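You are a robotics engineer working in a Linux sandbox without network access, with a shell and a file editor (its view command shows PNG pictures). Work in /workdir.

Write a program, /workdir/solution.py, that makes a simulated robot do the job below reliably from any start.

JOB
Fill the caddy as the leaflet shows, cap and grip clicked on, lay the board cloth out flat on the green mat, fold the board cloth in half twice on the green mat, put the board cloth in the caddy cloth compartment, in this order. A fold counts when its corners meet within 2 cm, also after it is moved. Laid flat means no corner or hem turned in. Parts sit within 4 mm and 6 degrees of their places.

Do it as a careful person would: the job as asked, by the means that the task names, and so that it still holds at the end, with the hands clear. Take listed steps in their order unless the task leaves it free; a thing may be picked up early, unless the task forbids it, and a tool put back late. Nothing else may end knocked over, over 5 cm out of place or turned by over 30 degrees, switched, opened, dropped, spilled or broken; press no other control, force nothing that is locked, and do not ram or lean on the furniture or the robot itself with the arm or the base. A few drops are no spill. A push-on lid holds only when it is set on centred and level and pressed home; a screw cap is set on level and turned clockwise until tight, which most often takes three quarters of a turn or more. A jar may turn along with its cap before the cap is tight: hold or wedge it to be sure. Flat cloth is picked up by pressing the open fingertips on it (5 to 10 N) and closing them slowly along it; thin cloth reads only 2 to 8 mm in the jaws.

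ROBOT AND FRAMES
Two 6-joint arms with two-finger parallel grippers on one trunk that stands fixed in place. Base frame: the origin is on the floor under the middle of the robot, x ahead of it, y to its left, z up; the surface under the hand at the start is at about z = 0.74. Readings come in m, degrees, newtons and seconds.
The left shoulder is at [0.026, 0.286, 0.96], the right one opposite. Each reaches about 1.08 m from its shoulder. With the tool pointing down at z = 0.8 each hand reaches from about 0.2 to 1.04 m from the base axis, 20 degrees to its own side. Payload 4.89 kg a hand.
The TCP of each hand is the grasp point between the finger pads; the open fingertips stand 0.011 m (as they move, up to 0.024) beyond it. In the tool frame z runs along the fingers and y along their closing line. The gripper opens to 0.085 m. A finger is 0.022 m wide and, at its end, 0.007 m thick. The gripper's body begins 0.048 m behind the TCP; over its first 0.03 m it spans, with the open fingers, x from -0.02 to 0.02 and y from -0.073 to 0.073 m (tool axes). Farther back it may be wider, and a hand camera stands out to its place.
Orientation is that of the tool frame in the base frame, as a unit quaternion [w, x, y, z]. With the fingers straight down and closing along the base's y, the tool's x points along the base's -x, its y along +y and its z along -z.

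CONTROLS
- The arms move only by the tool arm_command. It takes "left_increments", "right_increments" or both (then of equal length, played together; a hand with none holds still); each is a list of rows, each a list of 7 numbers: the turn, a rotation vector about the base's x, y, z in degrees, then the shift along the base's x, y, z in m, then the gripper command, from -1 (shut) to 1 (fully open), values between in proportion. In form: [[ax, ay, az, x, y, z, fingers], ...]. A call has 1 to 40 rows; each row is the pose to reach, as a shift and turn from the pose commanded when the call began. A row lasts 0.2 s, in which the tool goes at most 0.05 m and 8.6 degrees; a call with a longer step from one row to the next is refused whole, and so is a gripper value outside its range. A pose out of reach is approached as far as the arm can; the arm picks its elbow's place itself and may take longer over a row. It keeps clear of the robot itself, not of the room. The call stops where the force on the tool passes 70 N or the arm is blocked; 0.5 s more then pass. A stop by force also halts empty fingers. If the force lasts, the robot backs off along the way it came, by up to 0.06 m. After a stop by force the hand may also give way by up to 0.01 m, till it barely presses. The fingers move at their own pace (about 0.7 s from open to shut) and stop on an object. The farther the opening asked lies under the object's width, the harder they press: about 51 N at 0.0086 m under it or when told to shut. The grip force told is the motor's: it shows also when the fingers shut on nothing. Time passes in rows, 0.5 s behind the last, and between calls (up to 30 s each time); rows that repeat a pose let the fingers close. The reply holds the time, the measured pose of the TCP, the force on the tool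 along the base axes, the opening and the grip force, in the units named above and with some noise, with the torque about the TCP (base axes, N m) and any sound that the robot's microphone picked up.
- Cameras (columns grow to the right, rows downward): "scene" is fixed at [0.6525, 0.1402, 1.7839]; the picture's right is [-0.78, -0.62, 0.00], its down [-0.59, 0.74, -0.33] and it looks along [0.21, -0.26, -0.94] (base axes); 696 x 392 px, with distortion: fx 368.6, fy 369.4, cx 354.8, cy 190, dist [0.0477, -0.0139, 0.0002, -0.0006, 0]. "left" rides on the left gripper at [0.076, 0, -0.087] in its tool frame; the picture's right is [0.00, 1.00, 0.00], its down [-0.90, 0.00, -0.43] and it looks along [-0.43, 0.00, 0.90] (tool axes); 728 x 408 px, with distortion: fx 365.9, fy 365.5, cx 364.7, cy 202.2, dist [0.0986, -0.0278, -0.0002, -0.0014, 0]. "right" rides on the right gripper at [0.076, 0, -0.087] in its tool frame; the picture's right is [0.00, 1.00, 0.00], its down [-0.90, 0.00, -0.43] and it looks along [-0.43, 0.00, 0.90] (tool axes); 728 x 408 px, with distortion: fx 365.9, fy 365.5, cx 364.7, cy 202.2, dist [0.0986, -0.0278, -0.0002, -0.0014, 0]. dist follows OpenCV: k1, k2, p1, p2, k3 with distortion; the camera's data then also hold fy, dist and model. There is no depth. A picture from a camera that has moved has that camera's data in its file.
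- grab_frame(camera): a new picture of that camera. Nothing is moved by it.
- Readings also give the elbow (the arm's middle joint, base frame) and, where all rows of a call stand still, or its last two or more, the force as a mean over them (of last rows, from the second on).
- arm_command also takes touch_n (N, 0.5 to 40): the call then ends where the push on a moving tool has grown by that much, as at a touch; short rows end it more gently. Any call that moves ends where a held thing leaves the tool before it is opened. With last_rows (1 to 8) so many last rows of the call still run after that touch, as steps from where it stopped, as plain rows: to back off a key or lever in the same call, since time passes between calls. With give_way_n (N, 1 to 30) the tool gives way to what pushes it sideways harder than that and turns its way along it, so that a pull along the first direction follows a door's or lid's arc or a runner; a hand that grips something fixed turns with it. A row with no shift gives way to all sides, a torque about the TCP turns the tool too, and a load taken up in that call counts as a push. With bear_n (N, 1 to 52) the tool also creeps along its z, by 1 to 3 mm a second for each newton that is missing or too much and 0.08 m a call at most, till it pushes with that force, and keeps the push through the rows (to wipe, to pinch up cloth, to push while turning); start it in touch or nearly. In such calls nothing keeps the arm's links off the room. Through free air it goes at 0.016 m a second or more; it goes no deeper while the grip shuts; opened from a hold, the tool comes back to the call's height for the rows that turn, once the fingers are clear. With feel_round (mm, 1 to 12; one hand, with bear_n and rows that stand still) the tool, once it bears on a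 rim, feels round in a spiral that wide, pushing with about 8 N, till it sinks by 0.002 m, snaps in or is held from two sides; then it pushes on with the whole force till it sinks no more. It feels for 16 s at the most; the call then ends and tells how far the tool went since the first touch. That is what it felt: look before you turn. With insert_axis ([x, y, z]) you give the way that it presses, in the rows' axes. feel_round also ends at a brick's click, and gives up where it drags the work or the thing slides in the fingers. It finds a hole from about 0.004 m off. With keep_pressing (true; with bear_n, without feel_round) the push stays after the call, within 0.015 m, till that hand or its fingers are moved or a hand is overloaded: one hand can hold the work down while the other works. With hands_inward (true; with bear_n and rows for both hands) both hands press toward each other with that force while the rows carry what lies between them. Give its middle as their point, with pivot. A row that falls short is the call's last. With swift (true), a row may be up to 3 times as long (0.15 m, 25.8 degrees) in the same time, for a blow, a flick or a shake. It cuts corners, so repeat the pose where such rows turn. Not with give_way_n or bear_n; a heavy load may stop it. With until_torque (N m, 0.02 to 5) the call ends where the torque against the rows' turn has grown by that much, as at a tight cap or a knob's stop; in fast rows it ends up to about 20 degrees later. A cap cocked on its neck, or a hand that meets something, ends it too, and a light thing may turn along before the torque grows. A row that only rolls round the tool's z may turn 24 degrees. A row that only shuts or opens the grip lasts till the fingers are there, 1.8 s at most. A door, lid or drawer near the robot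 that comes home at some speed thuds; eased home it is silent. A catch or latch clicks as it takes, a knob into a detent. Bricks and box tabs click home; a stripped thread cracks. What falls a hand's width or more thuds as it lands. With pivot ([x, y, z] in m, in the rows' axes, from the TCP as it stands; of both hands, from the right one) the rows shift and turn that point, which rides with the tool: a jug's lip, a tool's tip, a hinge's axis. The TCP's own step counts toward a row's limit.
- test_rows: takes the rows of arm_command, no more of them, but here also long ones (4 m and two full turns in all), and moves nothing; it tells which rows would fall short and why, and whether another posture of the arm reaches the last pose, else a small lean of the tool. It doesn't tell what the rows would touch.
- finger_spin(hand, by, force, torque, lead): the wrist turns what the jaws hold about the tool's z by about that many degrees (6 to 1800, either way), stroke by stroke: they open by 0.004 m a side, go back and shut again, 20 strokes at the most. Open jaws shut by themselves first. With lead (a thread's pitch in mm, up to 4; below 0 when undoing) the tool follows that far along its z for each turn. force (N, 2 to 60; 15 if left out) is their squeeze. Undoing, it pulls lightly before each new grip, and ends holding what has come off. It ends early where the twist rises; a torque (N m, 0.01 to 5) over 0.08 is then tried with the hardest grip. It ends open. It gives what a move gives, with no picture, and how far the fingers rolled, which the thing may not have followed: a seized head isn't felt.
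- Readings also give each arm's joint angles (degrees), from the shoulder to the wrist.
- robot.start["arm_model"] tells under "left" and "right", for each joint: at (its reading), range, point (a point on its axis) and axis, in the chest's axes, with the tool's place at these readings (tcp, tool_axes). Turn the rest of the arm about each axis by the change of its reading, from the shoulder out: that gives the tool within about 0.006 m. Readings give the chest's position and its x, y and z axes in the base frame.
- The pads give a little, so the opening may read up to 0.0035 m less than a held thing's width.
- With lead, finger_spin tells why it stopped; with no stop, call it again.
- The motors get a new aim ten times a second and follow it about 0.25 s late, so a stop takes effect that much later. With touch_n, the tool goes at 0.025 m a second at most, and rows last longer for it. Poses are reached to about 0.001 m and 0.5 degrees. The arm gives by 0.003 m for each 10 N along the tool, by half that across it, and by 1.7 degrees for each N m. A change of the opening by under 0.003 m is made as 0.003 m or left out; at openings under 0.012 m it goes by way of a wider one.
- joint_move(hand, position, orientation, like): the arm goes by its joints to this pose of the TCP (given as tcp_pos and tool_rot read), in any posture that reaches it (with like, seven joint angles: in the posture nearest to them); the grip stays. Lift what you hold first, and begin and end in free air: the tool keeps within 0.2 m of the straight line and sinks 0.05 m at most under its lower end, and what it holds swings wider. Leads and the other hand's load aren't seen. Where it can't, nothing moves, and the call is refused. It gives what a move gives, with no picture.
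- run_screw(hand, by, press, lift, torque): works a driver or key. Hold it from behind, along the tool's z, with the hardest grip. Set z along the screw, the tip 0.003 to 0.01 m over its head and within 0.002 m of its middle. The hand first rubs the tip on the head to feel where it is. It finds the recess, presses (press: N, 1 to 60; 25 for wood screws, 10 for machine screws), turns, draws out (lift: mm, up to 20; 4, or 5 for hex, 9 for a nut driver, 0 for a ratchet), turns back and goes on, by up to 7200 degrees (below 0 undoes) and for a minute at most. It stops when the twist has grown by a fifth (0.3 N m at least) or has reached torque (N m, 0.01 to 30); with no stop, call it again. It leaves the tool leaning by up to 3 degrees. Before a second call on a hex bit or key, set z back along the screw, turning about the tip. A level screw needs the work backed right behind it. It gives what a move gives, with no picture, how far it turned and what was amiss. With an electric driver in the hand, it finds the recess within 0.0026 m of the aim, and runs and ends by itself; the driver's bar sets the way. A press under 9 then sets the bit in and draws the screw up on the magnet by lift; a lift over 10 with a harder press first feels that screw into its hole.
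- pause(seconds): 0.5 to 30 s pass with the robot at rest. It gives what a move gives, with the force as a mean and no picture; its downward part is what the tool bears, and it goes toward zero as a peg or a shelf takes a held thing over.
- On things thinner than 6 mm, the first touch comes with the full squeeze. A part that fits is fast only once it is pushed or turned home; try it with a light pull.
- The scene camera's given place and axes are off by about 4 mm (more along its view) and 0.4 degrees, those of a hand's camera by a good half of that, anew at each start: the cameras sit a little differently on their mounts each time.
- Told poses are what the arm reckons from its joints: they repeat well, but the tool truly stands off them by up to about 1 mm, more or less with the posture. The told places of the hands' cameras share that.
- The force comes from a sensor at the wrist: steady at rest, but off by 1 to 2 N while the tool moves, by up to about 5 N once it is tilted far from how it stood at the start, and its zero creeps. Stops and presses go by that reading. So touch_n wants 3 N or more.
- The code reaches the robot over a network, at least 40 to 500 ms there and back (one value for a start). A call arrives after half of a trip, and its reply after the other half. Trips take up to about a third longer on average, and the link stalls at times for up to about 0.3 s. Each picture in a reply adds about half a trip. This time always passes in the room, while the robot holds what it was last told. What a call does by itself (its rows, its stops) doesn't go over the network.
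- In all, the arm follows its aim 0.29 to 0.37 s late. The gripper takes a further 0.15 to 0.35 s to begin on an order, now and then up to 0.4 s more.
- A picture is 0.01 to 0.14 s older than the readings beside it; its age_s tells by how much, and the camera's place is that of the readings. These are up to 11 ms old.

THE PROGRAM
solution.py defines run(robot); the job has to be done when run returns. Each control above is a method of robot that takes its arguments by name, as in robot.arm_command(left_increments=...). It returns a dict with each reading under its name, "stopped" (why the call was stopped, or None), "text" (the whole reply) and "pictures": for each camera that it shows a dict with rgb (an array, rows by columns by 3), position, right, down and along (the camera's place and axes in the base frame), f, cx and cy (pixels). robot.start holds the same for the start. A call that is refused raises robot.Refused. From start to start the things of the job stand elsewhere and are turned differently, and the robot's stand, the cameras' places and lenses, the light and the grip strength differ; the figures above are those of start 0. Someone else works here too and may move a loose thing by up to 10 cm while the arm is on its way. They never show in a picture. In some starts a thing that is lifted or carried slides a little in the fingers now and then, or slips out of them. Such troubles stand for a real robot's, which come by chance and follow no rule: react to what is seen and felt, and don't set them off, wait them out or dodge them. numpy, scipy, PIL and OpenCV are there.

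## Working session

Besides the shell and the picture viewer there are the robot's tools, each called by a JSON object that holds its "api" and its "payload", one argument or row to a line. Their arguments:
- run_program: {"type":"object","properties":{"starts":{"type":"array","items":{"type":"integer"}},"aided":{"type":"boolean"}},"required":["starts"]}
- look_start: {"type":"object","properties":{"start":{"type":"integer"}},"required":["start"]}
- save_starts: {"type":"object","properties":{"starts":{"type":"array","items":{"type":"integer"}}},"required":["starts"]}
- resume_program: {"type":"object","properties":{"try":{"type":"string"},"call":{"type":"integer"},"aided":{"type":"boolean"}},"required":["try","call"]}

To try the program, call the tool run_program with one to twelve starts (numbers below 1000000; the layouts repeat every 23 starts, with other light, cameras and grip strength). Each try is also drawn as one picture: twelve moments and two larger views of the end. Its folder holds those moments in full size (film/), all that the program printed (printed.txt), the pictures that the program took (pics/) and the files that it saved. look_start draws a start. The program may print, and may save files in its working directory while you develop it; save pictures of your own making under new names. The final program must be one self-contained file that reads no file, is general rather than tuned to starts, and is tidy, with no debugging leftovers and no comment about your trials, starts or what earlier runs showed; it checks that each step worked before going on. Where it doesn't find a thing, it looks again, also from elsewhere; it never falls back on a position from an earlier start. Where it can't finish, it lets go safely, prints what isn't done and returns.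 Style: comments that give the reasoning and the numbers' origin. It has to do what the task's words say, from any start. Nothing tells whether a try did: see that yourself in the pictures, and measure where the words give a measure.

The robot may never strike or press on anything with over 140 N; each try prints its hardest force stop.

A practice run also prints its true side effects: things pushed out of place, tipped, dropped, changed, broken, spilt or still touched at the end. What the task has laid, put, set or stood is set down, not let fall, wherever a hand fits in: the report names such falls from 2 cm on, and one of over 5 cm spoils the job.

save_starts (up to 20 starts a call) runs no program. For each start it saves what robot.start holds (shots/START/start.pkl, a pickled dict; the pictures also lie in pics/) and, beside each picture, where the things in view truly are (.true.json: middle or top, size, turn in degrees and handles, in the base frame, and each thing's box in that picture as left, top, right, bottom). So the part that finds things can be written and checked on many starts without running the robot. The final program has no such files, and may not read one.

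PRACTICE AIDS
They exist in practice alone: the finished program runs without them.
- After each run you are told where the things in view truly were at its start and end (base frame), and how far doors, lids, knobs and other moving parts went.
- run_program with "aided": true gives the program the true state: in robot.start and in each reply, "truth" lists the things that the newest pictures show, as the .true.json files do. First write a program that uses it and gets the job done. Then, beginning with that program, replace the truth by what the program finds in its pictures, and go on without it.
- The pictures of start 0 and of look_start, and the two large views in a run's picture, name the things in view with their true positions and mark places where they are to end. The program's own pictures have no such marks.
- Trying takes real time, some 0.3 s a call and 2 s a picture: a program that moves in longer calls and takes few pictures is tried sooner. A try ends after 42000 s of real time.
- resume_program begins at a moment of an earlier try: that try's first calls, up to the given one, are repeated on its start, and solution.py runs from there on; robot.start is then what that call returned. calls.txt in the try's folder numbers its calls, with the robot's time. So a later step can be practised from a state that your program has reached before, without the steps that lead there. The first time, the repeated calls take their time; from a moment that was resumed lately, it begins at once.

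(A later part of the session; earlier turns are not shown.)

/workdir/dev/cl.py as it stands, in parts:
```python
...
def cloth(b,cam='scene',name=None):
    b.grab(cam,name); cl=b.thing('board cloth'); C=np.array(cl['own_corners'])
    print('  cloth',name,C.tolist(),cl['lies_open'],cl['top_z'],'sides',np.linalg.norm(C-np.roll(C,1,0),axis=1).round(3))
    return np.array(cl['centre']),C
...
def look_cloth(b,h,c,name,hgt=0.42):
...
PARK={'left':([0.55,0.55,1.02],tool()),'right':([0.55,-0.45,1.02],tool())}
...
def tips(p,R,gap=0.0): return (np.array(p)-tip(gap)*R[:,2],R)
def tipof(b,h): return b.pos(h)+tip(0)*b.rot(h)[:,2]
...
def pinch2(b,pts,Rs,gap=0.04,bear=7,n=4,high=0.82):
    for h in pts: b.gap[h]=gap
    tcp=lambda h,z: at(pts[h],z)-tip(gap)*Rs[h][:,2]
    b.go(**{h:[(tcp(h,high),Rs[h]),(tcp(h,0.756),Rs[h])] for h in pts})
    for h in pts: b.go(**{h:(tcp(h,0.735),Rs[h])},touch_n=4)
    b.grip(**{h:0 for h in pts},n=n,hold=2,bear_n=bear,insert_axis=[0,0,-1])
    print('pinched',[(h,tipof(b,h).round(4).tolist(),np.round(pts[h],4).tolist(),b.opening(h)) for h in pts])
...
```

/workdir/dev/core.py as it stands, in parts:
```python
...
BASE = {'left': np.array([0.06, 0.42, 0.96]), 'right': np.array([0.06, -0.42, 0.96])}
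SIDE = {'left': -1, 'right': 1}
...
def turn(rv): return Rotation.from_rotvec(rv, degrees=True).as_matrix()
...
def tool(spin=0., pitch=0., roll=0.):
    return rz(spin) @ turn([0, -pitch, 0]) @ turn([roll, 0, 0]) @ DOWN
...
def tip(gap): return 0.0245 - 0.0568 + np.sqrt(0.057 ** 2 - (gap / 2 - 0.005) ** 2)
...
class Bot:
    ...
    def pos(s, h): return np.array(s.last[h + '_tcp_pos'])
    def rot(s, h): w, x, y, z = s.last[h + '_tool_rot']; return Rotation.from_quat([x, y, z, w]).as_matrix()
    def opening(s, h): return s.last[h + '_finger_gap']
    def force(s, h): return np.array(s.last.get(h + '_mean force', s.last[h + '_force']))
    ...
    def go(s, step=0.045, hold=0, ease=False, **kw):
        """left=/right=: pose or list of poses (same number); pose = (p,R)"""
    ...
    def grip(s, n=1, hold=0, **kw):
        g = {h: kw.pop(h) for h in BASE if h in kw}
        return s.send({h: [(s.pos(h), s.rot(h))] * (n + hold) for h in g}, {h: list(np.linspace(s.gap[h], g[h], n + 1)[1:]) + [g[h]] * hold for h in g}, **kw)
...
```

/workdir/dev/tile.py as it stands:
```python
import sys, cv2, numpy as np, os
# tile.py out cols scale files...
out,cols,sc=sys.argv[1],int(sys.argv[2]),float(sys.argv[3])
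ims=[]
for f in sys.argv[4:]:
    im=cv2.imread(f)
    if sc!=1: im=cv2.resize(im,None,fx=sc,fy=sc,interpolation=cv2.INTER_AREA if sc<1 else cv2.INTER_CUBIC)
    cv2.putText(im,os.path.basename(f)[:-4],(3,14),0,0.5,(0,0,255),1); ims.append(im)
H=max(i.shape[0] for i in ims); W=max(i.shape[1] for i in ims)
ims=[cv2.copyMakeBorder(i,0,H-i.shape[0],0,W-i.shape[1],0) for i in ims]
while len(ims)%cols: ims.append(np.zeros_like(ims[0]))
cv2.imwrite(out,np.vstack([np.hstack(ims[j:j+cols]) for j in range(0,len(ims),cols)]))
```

```bash
cd /workdir; cat > dev/e12.py <<'E'
def run(robot):
    b=Bot(robot); h='left'; R=tool(0)
    w=np.linalg.norm(tipof(b,'left')-tipof(b,'right')); yc=0.014
    pose=lambda h,x,z,tilt=0: tips([x,yc-SIDE[h]*w/2,z],turn([0,-tilt,0])@tool(SIDE[h]*90,10))
    b.go(**{h:pose(h,0.585,0.90) for h in BASE},step=0.02,hold=3,ease=True)
    b.go(**{h:[pose(h,0.585,0.885,-10),pose(h,0.655,0.825,-20),pose(h,0.725,0.77,-30),pose(h,0.745,0.753,-35)] for h in BASE},step=0.02,hold=1)
    b.grip(left=0.025,right=0.025,n=2)
    b.go(**{h:[(b.pos(h)-0.04*b.rot(h)[:,2],None),(b.pos(h)+[0.0,0,0.12],None)] for h in BASE})
    b.go(right=PARK['right'],left=([0.66,0.1,0.9],tool(0)))
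    T=look_cloth(b,'left',[0.72,0.01],'fold1'); C=T.C; print(C.tolist())
    y=C[:,1].mean(); x=0.64
    b.go(left=([x,y,0.85],R))
    pinch2(b,{h:np.array([x,y])},{h:R},gap=0.045,bear=8,n=5,high=0.79)
    pose=lambda y,z,tilt=0,x=x: tips([x,y,z],turn([tilt,0,0])@R)
    b.go(left=pose(y,0.93),step=0.02,hold=2)
    cloth(b,'left','hang')
    b.go(left=pose(y-0.07,0.92,0,0.74),step=0.02,hold=3,ease=True); x=0.74; y-=0.07
    b.go(left=[pose(y,0.89,-10,x),pose(y+0.07,0.825,-20,x),pose(y+0.12,0.775,-40,x),pose(y+0.145,0.756,-45,x)],step=0.02,hold=1)
    cloth(b,'left','low')
    b.grip(left=0.03,n=2)
    b.go(left=[(b.pos(h)-0.04*b.rot(h)[:,2],None),(b.pos(h)+[0,0.03,0.12],None)])
    T=look_cloth(b,'left',[0.78,0.01],'fold2'); print(T.C.tolist())
E
cat dev/core.py dev/cl.py dev/e12.py > solution.py
```

```text
(no output)
```

{"api": "resume_program", "payload": {
  "try": "016_start9",
  "call": 67,
  "aided": true
}}

```text
start 9: the program ran to its end; ended at 253 s after 20 calls; force stops 0; side effects: none; picture: runs/025_start9/film.png
truly, at the start (base frame, m): kit caddy middle [0.881, -0.304, 0.758], turned -89.0 degrees; kit pen middle [0.945, -0.528, 0.812], turned -90.0 degrees; kit pen middle [0.945, -0.436, 0.812], turned -90.0 degrees; kit pen middle [0.945, -0.574, 0.812], turned -90.0 degrees; kit pen middle [0.945, -0.482, 0.812], turned -90.0 degrees; cleaner bottle middle [0.956, -0.623, 0.798], turned 35.0 degrees; eraser pad middle [0.653, -0.49, 0.751], turned -156.0 degrees; spray cap middle [1.027, -0.49, 0.755], turned 69.0 degrees; eraser grip middle [0.789, -0.506, 0.751], turned -138.0 degrees; board cloth middle [0.882, 0.263, 0.758], its own corners [[0.772, 0.229, 0.742], [0.879, 0.228, 0.741], [0.927, 0.386, 0.745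], [0.921, 0.161, 0.743]], 30% lying open; green mat top [0.835, 0.008, 0.742], turned -90.0 degrees; caddy cloth compartment top [0.829, -0.305, 0.744], turned -89.0 degrees
truly, at the end (base frame, m): kit caddy middle [0.881, -0.304, 0.758], turned -89.0 degrees; kit pen middle [0.945, -0.528, 0.812], turned -90.0 degrees; kit pen middle [0.945, -0.436, 0.812], turned -90.0 degrees; kit pen middle [0.945, -0.574, 0.812], turned -90.0 degrees; kit pen middle [0.945, -0.482, 0.812], turned -90.0 degrees; cleaner bottle middle [0.956, -0.623, 0.798], turned 35.0 degrees; eraser pad middle [0.653, -0.49, 0.751], turned -156.0 degrees; spray cap middle [1.027, -0.49, 0.755], turned 69.0 degrees; eraser grip middle [0.789, -0.506, 0.751], turned -138.0 degrees; board cloth middle [0.74, 0.003, 0.755], its own corners [[0.708, -0.017, 0.744], [0.743, -0.034, 0.745], [0.734, 0.125, 0.743], [0.627, -0.136, 0.751]], 29% lying open; green mat top [0.835, 0.008, 0.742], turned -90.0 degrees; caddy cloth compartment top [0.829, -0.305, 0.744], turned -89.0 degrees
   fold1 area 0.0448 open 0.5 top 0.76 sides [0.029 0.297 0.007 0.296]
[[0.61, -0.135, 0.741], [0.616, 0.162, 0.754], [0.619, 0.167, 0.75], [0.638, -0.128, 0.746]]
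pinched [('left', [0.6411, 0.016, 0.7425], [0.64, 0.0165], 0.0024)]
  cloth hang [[0.599, 0.015, 0.798], [0.628, 0.023, 0.793], [0.619, 0.167, 0.741], [0.615, -0.116, 0.754]] 0.22 0.941 sides [0.139 0.03  0.153 0.283]
  cloth low [[0.708, -0.017, 0.744], [0.743, -0.034, 0.746], [0.734, 0.124, 0.744], [0.627, -0.136, 0.751]] 0.29 0.785 sides [0.144 0.039 0.158 0.281]
   fold2 area 0.0247 open 0.29 top 0.781 sides [0.144 0.039 0.159 0.282]
[[0.708, -0.017, 0.744], [0.743, -0.034, 0.745], [0.734, 0.125, 0.743], [0.627, -0.136, 0.751]]
```

```bash
cd /workdir; python3 dev/tile.py /tmp/a.png 2 0.9 runs/025_start9/t_00*.png runs/025_start9/v_01*.png
```

```text
(no output)
```

View /tmp/a.png

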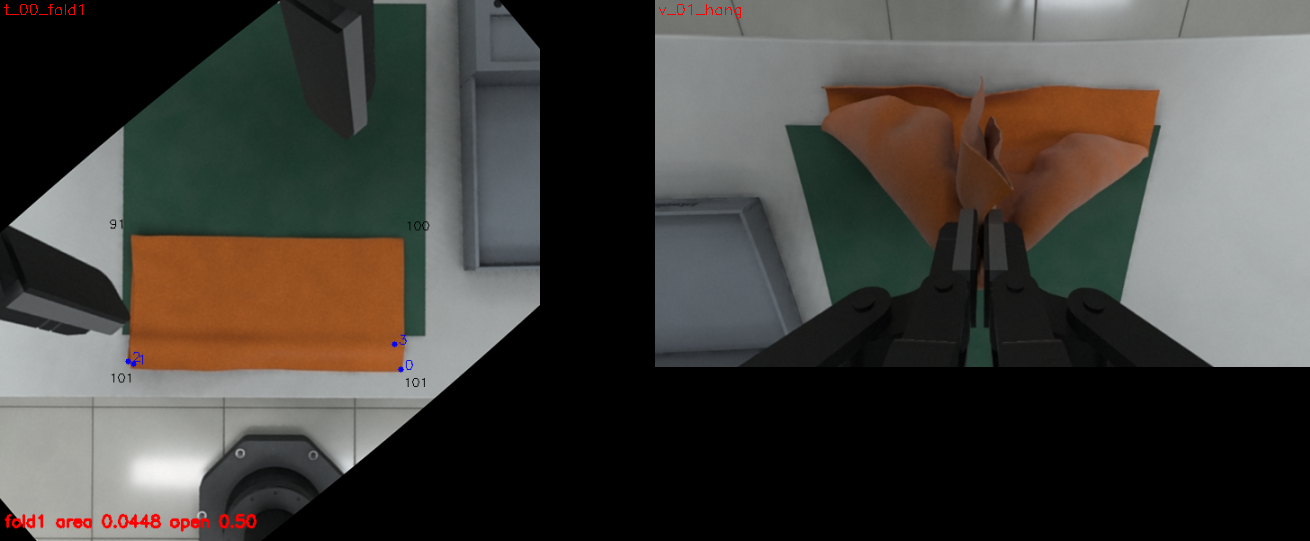

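```bash
cd /workdir; cat > dev/e12.py <<'E'
def run(robot):
    b=Bot(robot); h='left'; R=tool(0)
    w=np.linalg.norm(tipof(b,'left')-tipof(b,'right')); yc=0.225
    pose=lambda h,x,z,tilt=0: tips([x,yc-SIDE[h]*w/2,z],turn([0,-tilt,0])@tool(SIDE[h]*90,10))
    b.go(**{h:pose(h,0.85,0.90,25) for h in BASE},step=0.02,hold=3,ease=True)
    b.go(**{h:[pose(h,0.85,0.89,25),pose(h,0.77,0.825,25),pose(h,0.70,0.77,40),pose(h,0.675,0.753,45)] for h in BASE},step=0.02,hold=1)
    b.grip(left=0.025,right=0.025,n=2)
    b.go(**{h:[(b.pos(h)-0.04*b.rot(h)[:,2],None),(b.pos(h)+[-0.03,0,0.12],None)] for h in BASE})
    b.go(right=PARK['right'],left=([0.7,0.25,0.9],tool(0)))
    c,C=cloth(b)
    y=C[:,1].mean(); x=C[:,0].mean()-0.068
    b.go(left=([x,y,0.85],R))
    pinch2(b,{h:np.array([x,y])},{h:R},gap=0.045,bear=8,n=5,high=0.79)
    pose=lambda y,z,tilt=0,x=x: tips([x,y,z],turn([tilt,0,0])@R)
    b.go(left=pose(y,0.91),step=0.02,hold=2)
    cloth(b,'left','hang')
    y=-0.04; x=0.76
    b.go(left=pose(y,0.91,0,x),step=0.02,hold=3,ease=True)
    b.go(left=[pose(y,0.895,-10,x),pose(y+0.075,0.825,-20,x),pose(y+0.13,0.775,-40,x),pose(y+0.155,0.756,-45,x)],step=0.02,hold=1)
    cloth(b,'left','low')
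    b.grip(left=0.03,n=2)
    b.go(left=[(b.pos(h)-0.04*b.rot(h)[:,2],None),(b.pos(h)+[0,0.03,0.12],None)])
    T=look_cloth(b,'left',[0.78,0.01],'fold2'); print(T.C.tolist())
E
cat dev/core.py dev/cl.py dev/e12.py > solution.py
```

```text
(no output)
```

{"api": "resume_program", "payload": {
  "try": "016_start9",
  "call": 67,
  "aided": true
}}

```text
start 9: the program ran to its end; ended at 244 s after 19 calls; force stops 0; side effects: none; picture: runs/026_start9/film.png
truly, at the start (base frame, m): kit caddy middle [0.881, -0.304, 0.758], turned -89.0 degrees; kit pen middle [0.945, -0.528, 0.812], turned -90.0 degrees; kit pen middle [0.945, -0.436, 0.812], turned -90.0 degrees; kit pen middle [0.945, -0.574, 0.812], turned -90.0 degrees; kit pen middle [0.945, -0.482, 0.812], turned -90.0 degrees; cleaner bottle middle [0.956, -0.623, 0.798], turned 35.0 degrees; eraser pad middle [0.653, -0.49, 0.751], turned -156.0 degrees; spray cap middle [1.027, -0.49, 0.755], turned 69.0 degrees; eraser grip middle [0.789, -0.506, 0.751], turned -138.0 degrees; board cloth middle [0.882, 0.263, 0.758], its own corners [[0.772, 0.229, 0.742], [0.879, 0.228, 0.741], [0.927, 0.386, 0.745], [0.921, 0.161, 0.743]], 30% lying open; green mat top [0.835, 0.008, 0.742], turned -90.0 degrees; caddy cloth compartment top [0.829, -0.305, 0.744], turned -89.0 degrees
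truly, at the end (base frame, m): kit caddy middle [0.881, -0.304, 0.758], turned -89.0 degrees; kit pen middle [0.945, -0.528, 0.812], turned -90.0 degrees; kit pen middle [0.945, -0.436, 0.812], turned -90.0 degrees; kit pen middle [0.945, -0.574, 0.812], turned -90.0 degrees; kit pen middle [0.945, -0.482, 0.812], turned -90.0 degrees; cleaner bottle middle [0.956, -0.623, 0.798], turned 35.0 degrees; eraser pad middle [0.653, -0.49, 0.751], turned -156.0 degrees; spray cap middle [1.027, -0.49, 0.755], turned 69.0 degrees; eraser grip middle [0.789, -0.506, 0.751], turned -138.0 degrees; board cloth middle [0.745, 0.045, 0.76], its own corners [[0.753, 0.1, 0.743], [0.758, 0.101, 0.744], [0.801, 0.019, 0.743], [0.8, -0.011, 0.752]], 23% lying open; green mat top [0.835, 0.008, 0.742], turned -90.0 degrees; caddy cloth compartment top [0.829, -0.305, 0.744], turned -89.0 degrees
  cloth None [[0.81, 0.075, 0.743], [0.806, 0.373, 0.742], [0.807, 0.377, 0.745], [0.806, 0.082, 0.745]] 0.51 0.751 sides [0.008 0.298 0.005 0.295]
pinched [('left', [0.74, 0.2267, 0.7408], [0.7392, 0.2268], 0.002)]
  cloth hang [[0.77, 0.129, 0.743], [0.74, 0.31, 0.742], [0.814, 0.232, 0.781], [0.79, 0.212, 0.779]] 0.18 0.925 sides [0.093 0.183 0.114 0.031]
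  cloth low [[0.753, 0.1, 0.743], [0.757, 0.099, 0.744], [0.801, 0.019, 0.743], [0.799, -0.009, 0.754]] 0.23 0.788 sides [0.119 0.004 0.091 0.03 ]
   fold2 area 0.0206 open 0.23 top 0.787 sides [0.121 0.005 0.093 0.031]
[[0.753, 0.1, 0.743], [0.758, 0.101, 0.744], [0.801, 0.019, 0.743], [0.8, -0.011, 0.752]]
```

```bash
cd /workdir; ls runs | tail -3; python3 dev/tile.py /tmp/a.png 2 0.8 runs/026_start9/v_00*.png runs/024_start9/v_00*.png; cat runs/026_start9/calls.txt | sed -n 68,76p
```

```text
024_start9
025_start9
026_start9
68 193.4 s arm_command
69 197.6 s arm_command
70 199.7 s arm_command
71 201.8 s arm_command
72 207.5 s arm_command
73 207.9 s grab_frame
74 209.8 s arm_command
75 212.0 s arm_command
76 214.0 s arm_command
```

View /tmp/a.png

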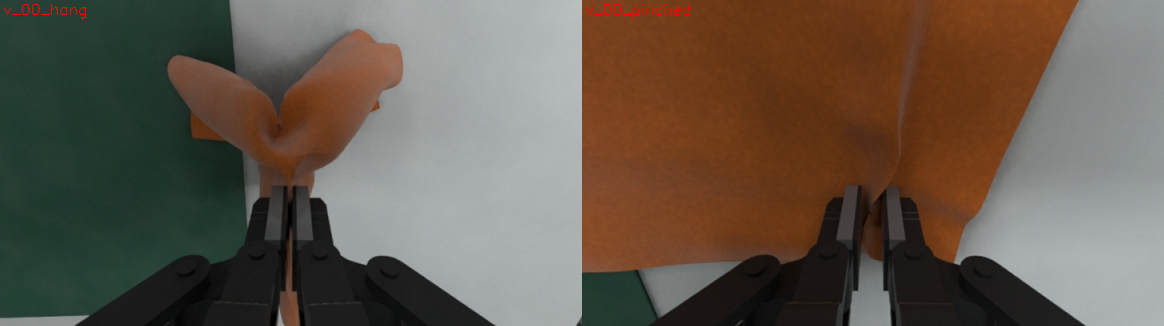

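```bash
cd /workdir; cat > dev/e13.py <<'E'
def run(robot):
    b=Bot(robot); h='left'; R=tool(0,25); G=0.05
    b.go(left=([0.76,0.1,0.9],R))
    c,C=cloth(b); y=C[:,1].mean(); xh=C[:2,0].mean(); b.gap[h]=G
    edge=lambda x,z: (np.array([x+0.010,y,z+0.0046])-tip(G)*R[:,2],R)
    b.go(left=[edge(xh-0.014,0.79),edge(xh-0.014,0.752)]); b.go(left=edge(xh-0.014,0.735),touch_n=3)
    print(b.pos(h)-edge(xh-0.014,0.742)[0],b.force(h))
    b.go(left=(b.pos(h)+[-0.010,0,-0.0005],None),step=0.003)
    b.go(left=[(b.pos(h)+[0,0,0.012],None),edge(xh-0.004,0.755)],hold=1); cloth(b,h,'lip')
    b.go(left=edge(xh-0.004,0.735),touch_n=4)
    b.grip(left=0,n=5,hold=2,bear_n=8,insert_axis=[0,0,-1]); print(b.opening(h))
    b.go(left=(b.pos(h)+[0,0,0.01],None),step=0.01,hold=1); cloth(b,h,'up')
    b.go(left=(b.pos(h)+[0,0,-0.007],None),step=0.01)
    b.grip(left=0.03,n=2)
    R=tool(0)
    b.go(left=[(b.pos(h)+[0,0,0.06],None),([0.80,y,0.87],R)]); cloth(b,h,'tent')
    pinch2(b,{h:np.array([xh-0.148+0.006,y])},{h:R},gap=G,bear=8,n=5,high=0.80)
    b.go(left=(b.pos(h)+[0,0,0.003],None)); b.grip(left=0.03,n=2)
    b.go(left=[(b.pos(h)+[0,0,0.06],None),([0.80,y,0.87],R)]); cloth(b,h,'tent2')
    x=xh-0.07; b.gap[h]=0.05
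    b.go(left=[tips([x,y,0.80],R,0.05),tips([x,y,0.7485],R,0.05)],step=0.02)
    b.grip(left=0,n=4,hold=2); print(b.opening(h))
    pose=lambda y,z,tilt=0: tips([x,y,z],turn([tilt,0,0])@R)
    b.go(left=pose(y,0.91),step=0.02,hold=2)
    cloth(b,'left','hang')
    b.go(left=[pose(y-0.03,0.90,-10),pose(y+0.045,0.825,-20),pose(y+0.10,0.775,-40),pose(y+0.125,0.756,-45)],step=0.02,hold=1)
    b.grip(left=0.03,n=2)
    b.go(left=[(b.pos(h)-0.04*b.rot(h)[:,2],None),(b.pos(h)+[0,0.03,0.12],None)])
    T=look_cloth(b,'left',[0.78,0.01],'fold2'); print(T.C.tolist())
E
cat dev/core.py dev/cl.py dev/e13.py > solution.py
```

```text
(no output)
```

{"api": "resume_program", "payload": {
  "try": "016_start9",
  "call": 74,
  "aided": true
}}

```text
start 9: the program ran to its end; ended at 300 s after 31 calls; force stops 0; side effects: none; picture: runs/027_start9/film.png
truly, at the start (base frame, m): kit caddy middle [0.881, -0.304, 0.758], turned -89.0 degrees; kit pen middle [0.945, -0.528, 0.812], turned -90.0 degrees; kit pen middle [0.945, -0.436, 0.812], turned -90.0 degrees; kit pen middle [0.945, -0.574, 0.812], turned -90.0 degrees; kit pen middle [0.945, -0.482, 0.812], turned -90.0 degrees; cleaner bottle middle [0.956, -0.623, 0.798], turned 35.0 degrees; eraser pad middle [0.653, -0.49, 0.751], turned -156.0 degrees; spray cap middle [1.027, -0.49, 0.755], turned 69.0 degrees; eraser grip middle [0.789, -0.506, 0.751], turned -138.0 degrees; board cloth middle [0.882, 0.263, 0.758], its own corners [[0.772, 0.229, 0.742], [0.879, 0.228, 0.741], [0.927, 0.386, 0.745], [0.921, 0.161, 0.743]], 30% lying open; green mat top [0.835, 0.008, 0.742], turned -90.0 degrees; caddy cloth compartment top [0.829, -0.305, 0.744], turned -89.0 degrees
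truly, at the end (base frame, m): kit caddy middle [0.881, -0.304, 0.758], turned -89.0 degrees; kit pen middle [0.945, -0.528, 0.812], turned -90.0 degrees; kit pen middle [0.945, -0.436, 0.812], turned -90.0 degrees; kit pen middle [0.945, -0.574, 0.812], turned -90.0 degrees; kit pen middle [0.945, -0.482, 0.812], turned -90.0 degrees; cleaner bottle middle [0.956, -0.623, 0.798], turned 35.0 degrees; eraser pad middle [0.653, -0.49, 0.751], turned -156.0 degrees; spray cap middle [1.027, -0.49, 0.755], turned 69.0 degrees; eraser grip middle [0.789, -0.506, 0.751], turned -138.0 degrees; board cloth middle [0.761, 0.088, 0.754], its own corners [[0.832, 0.017, 0.743], [0.82, 0.027, 0.743], [0.82, 0.084, 0.743], [0.816, 0.028, 0.747]], 25% lying open; green mat top [0.835, 0.008, 0.742], turned -90.0 degrees; caddy cloth compartment top [0.829, -0.305, 0.744], turned -89.0 degrees
  cloth None [[0.835, -0.137, 0.743], [0.833, 0.161, 0.743], [0.831, 0.167, 0.747], [0.831, -0.13, 0.745]] 0.52 0.751 sides [0.008 0.298 0.007 0.297]
[0.0005 0.     0.0008] [-0.5  1.5  3.2]
  cloth lip [[0.835, -0.137, 0.743], [0.833, 0.161, 0.744], [0.831, 0.164, 0.747], [0.83, -0.127, 0.745]] 0.52 0.755 sides [0.011 0.298 0.005 0.291]
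0.0028
  cloth up [[0.853, -0.115, 0.743], [0.847, 0.143, 0.743], [0.847, 0.147, 0.746], [0.846, -0.108, 0.745]] 0.49 0.776 sides [0.01  0.258 0.005 0.255]
  cloth tent [[0.853, -0.115, 0.743], [0.847, 0.143, 0.744], [0.845, 0.149, 0.749], [0.847, -0.108, 0.745]] 0.49 0.77 sides [0.009 0.258 0.008 0.257]
pinched [('left', [0.6928, 0.0139, 0.7428], [0.692, 0.0152], 0.006)]
  cloth tent2 [[0.845, -0.118, 0.743], [0.837, 0.149, 0.744], [0.832, 0.149, 0.746], [0.835, -0.106, 0.745]] 0.46 0.776 sides [0.016 0.267 0.005 0.255]
0.0036
  cloth hang [[0.835, 0.002, 0.774], [0.832, 0.026, 0.774], [0.844, 0.034, 0.8], [0.82, 0.004, 0.792]] 0.08 0.939 sides [0.024 0.024 0.03  0.039]
   fold2 area 0.0219 open 0.25 top 0.773 sides [0.02  0.016 0.057 0.056]
[[0.832, 0.017, 0.743], [0.82, 0.027, 0.743], [0.82, 0.084, 0.743], [0.816, 0.028, 0.747]]
```

```bash
cd /workdir; ls; ls dev runs/027_start9; cat dev/core.py
```

```text
dev
pics
runs
shots
solution.py
src
start0
dev:
a.png
b.png
chk.py
cl.py
core.py
e1.py
e10.py
e11.py
e12.py
e13.py
e2.py
e3.py
e4.py
e5.py
e6.py
e7.py
e8.py
e9.py
lib0.py
rect.py
sheet.py
sheet0.png
sheet1.png
sheet2.png
sheet3.png
showc.py
tile.py

runs/027_start9:
calls.txt
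film
film.png
pics
printed.txt
solution.py
t_05_fold2.png
v_00_lip.pkl
v_00_lip.png
v_01_up.pkl
v_01_up.png
v_02_tent.pkl
v_02_tent.png
v_03_tent2.pkl
v_03_tent2.png
v_04_hang.pkl
v_04_hang.png
v_05_fold2.pkl
v_05_fold2.png
import numpy as np, cv2, pickle, json, time
from scipy.spatial.transform import Rotation
np.set_printoptions(precision=4,suppress=True,linewidth=150)
UP = np.array([0., 0., 1.])
DOWN = np.diag([-1., 1., -1.])
BASE = {'left': np.array([0.06, 0.42, 0.96]), 'right': np.array([0.06, -0.42, 0.96])}
SIDE = {'left': -1, 'right': 1}
def unit(v):
    v = np.asarray(v, float); return v / np.maximum(np.linalg.norm(v, axis=-1, keepdims=True), 1e-12)
def turn(rv): return Rotation.from_rotvec(rv, degrees=True).as_matrix()
def turn_of(R): return Rotation.from_matrix(R).as_rotvec(degrees=True)
def rz(a): return turn([0, 0, a])
def tool(spin=0., pitch=0., roll=0.):
    return rz(spin) @ turn([0, -pitch, 0]) @ turn([roll, 0, 0]) @ DOWN
def at(xy, z): return np.array([xy[0], xy[1], z], float)
def bearing(v): return np.degrees(np.arctan2(v[1], v[0]))
def heading(a): return np.array([np.cos(np.radians(a)), np.sin(np.radians(a))])
def wrap(a, period=360): return (a + period / 2) % period - period / 2
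def wrist(hand, p, z):
    w = p - 0.242 * z; d = w - BASE[hand]
    h = np.arctan2(d[..., 1], d[..., 0]) - SIDE[hand] * np.arcsin(0.134 / np.hypot(d[..., 0], d[..., 1]))
    n = np.stack([-np.sin(h), np.cos(h), 0 * h], -1)
    return w, n, unit(np.cross(z, n))
def posture(hand, p, R):
    z = R[..., 2]; w, n, u = wrist(hand, p, z)
    d = w - 0.1 * u - BASE[hand] - SIDE[hand] * 0.134 * n
    stretch = np.linalg.norm(d, axis=-1)
    roll = np.degrees(np.arctan2((np.cross(-u, R[..., 0]) * -z).sum(-1), (-u * R[..., 0]).sum(-1)))
    return stretch, roll
def rolled(hand, p, z, roll):
    u = wrist(hand, p, z)[2]; x = turn(-z * roll) @ -u
    return np.stack([x, np.cross(z, x), z], -1)
def tip(gap): return 0.0245 - 0.0568 + np.sqrt(0.057 ** 2 - (gap / 2 - 0.005) ** 2)
def project(p, X):
    d = np.asarray(X, float) - p['position']; z = d @ p['along']; x = d @ p['right'] / z; y = d @ p['down'] / z
    k1, k2, p1, p2, k3 = p['dist']; r2 = x * x + y * y; k = 1 + r2 * (k1 + r2 * (k2 + r2 * k3))
    xd = x * k + 2 * p1 * x * y + p2 * (r2 + 2 * x * x); yd = y * k + p1 * (r2 + 2 * y * y) + 2 * p2 * x * y
    uv = np.stack([p['f'] * xd + p['cx'], p['fy'] * yd + p['cy']], -1)
    return np.where(((z <= 0) | (r2 > 2.2))[..., None], -1e4, uv)
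def top(p, z, x0, x1, y0, y1, res):
    xs = np.arange(x1, x0, -res); ys = np.arange(y1, y0, -res)
    X = np.stack([*np.meshgrid(xs, ys, indexing='ij'), np.full((len(xs), len(ys)), z)], -1)
    uv = project(p, X).astype(np.float32)
    return cv2.remap(p['rgb'], uv[..., 0], uv[..., 1], cv2.INTER_CUBIC)
CAM = np.array([0.076, 0, -0.087]); ALONG = np.array([-0.43, 0, 0.903])
class Bot:
    def __init__(s, robot):
        s.r = robot; s.last = robot.start; s.P = {}; s.truth = robot.start.get('truth')
        s.gap = {h: (lambda g: 0 if g < 0.012 else g)(robot.start[h + '_finger_gap']) for h in BASE}
    def pos(s, h): return np.array(s.last[h + '_tcp_pos'])
    def rot(s, h): w, x, y, z = s.last[h + '_tool_rot']; return Rotation.from_quat([x, y, z, w]).as_matrix()
    def opening(s, h): return s.last[h + '_finger_gap']
    def force(s, h): return np.array(s.last.get(h + '_mean force', s.last[h + '_force']))
    def send(s, poses, gaps=None, **kw):
        """poses: hand -> list of (p, R)"""
        n = len(next(iter(poses.values()))); k = 0
        while k < n:
            rows = {}
            for h, path in poses.items():
                p0, R0 = s.pos(h), s.rot(h); rows[h] = []
                for j, (p, R) in enumerate(path[k:k + 40]):
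                    rv = turn_of(R @ R0.T)
                    if np.linalg.norm(rv) > 165: break
                    g = gaps[h][k + j] if gaps and h in gaps else s.gap[h]
                    rows[h].append([*map(float, rv), *map(float, p - p0), float(np.clip(g / 0.0425 - 1, -1, 1))])
            m = min(map(len, rows.values()))
            s.last = s.r.arm_command(**{h + '_increments': r[:m] for h, r in rows.items()}, **kw); k += m
            for l in s.last['text'].split('\n'):
                if 'force on the tool changed' in l: continue
                if 'reach' in l or 'sound' in l or 'heard' in l or 'stopped' in l or 'click' in l or 'went' in l: print('   !', s.last['time'], l[:250])
            if s.last['stopped'] or 'out of reach' in s.last['text']: break
        if gaps:
            for h in gaps: s.gap[h] = gaps[h][-1]
        return s.last
    def go(s, step=0.045, hold=0, ease=False, **kw):
        """left=/right=: pose or list of poses (same number); pose = (p,R)"""
        way = {h: kw.pop(h) for h in BASE if h in kw}
        way = {h: [w] if isinstance(w, tuple) else list(w) for h, w in way.items()}
        poses = {h: [] for h in way}; cur = {h: (s.pos(h), s.rot(h)) for h in way}
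        for i in range(len(next(iter(way.values())))):
            seg = {h: (cur[h], (np.array(way[h][i][0], float), cur[h][1] if way[h][i][1] is None else way[h][i][1])) for h in way}
            n = 1
            for h, (a, b) in seg.items():
                dr = abs(posture(h, *b)[1] - posture(h, *a)[1]); dz = np.degrees(np.arccos(np.clip(a[1][:, 2] @ b[1][:, 2], -1, 1)))
                n = max(n, np.linalg.norm(b[0] - a[0]) / step, (dr + dz) / 7.5 + np.linalg.norm(b[0] - a[0]) * 15)
            n = int(np.ceil(n * (1.5 if ease else 1)))
            for h, (a, b) in seg.items():
                r0, r1 = posture(h, *a)[1], posture(h, *b)[1]
                for t in np.arange(1, n + 1) / n:
                    if ease: t = t * t * (3 - 2 * t)
                    p = a[0] + t * (b[0] - a[0]); z = unit(a[1][:, 2] + t * (b[1][:, 2] - a[1][:, 2]))
                    poses[h].append((p, rolled(h, p, z, r0 + t * (r1 - r0))))
                cur[h] = b
        for h in poses: poses[h] += [poses[h][-1]] * hold
        return s.send(poses, **kw)
    def grip(s, n=1, hold=0, **kw):
        g = {h: kw.pop(h) for h in BASE if h in kw}
        return s.send({h: [(s.pos(h), s.rot(h))] * (n + hold) for h in g}, {h: list(np.linspace(s.gap[h], g[h], n + 1)[1:]) + [g[h]] * hold for h in g}, **kw)
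    def grab(s, c, name=None):
        r = s.r.grab_frame(camera=c); p = r['pictures'][c]; s.truth = r.get('truth')
        if name:
            name = '%02d_%s' % (len(s.P), name); s.P[name] = dict(p, truth=s.truth, state={k: v for k, v in s.last.items() if k.startswith(('left', 'right', 'time'))})
            cv2.imwrite('v_' + name + '.png', p['rgb'][:, :, ::-1]); pickle.dump(s.P[name], open('v_' + name + '.pkl', 'wb'))
        return p
    def thing(s, name): return [t for t in s.truth if t['name'] == name][0]
    def view(s, h, target, dist, spin=0, pitch=-25.5):
        R = tool(spin, pitch); return np.array(target) - dist * (R @ ALONG) - R @ CAM, R
```

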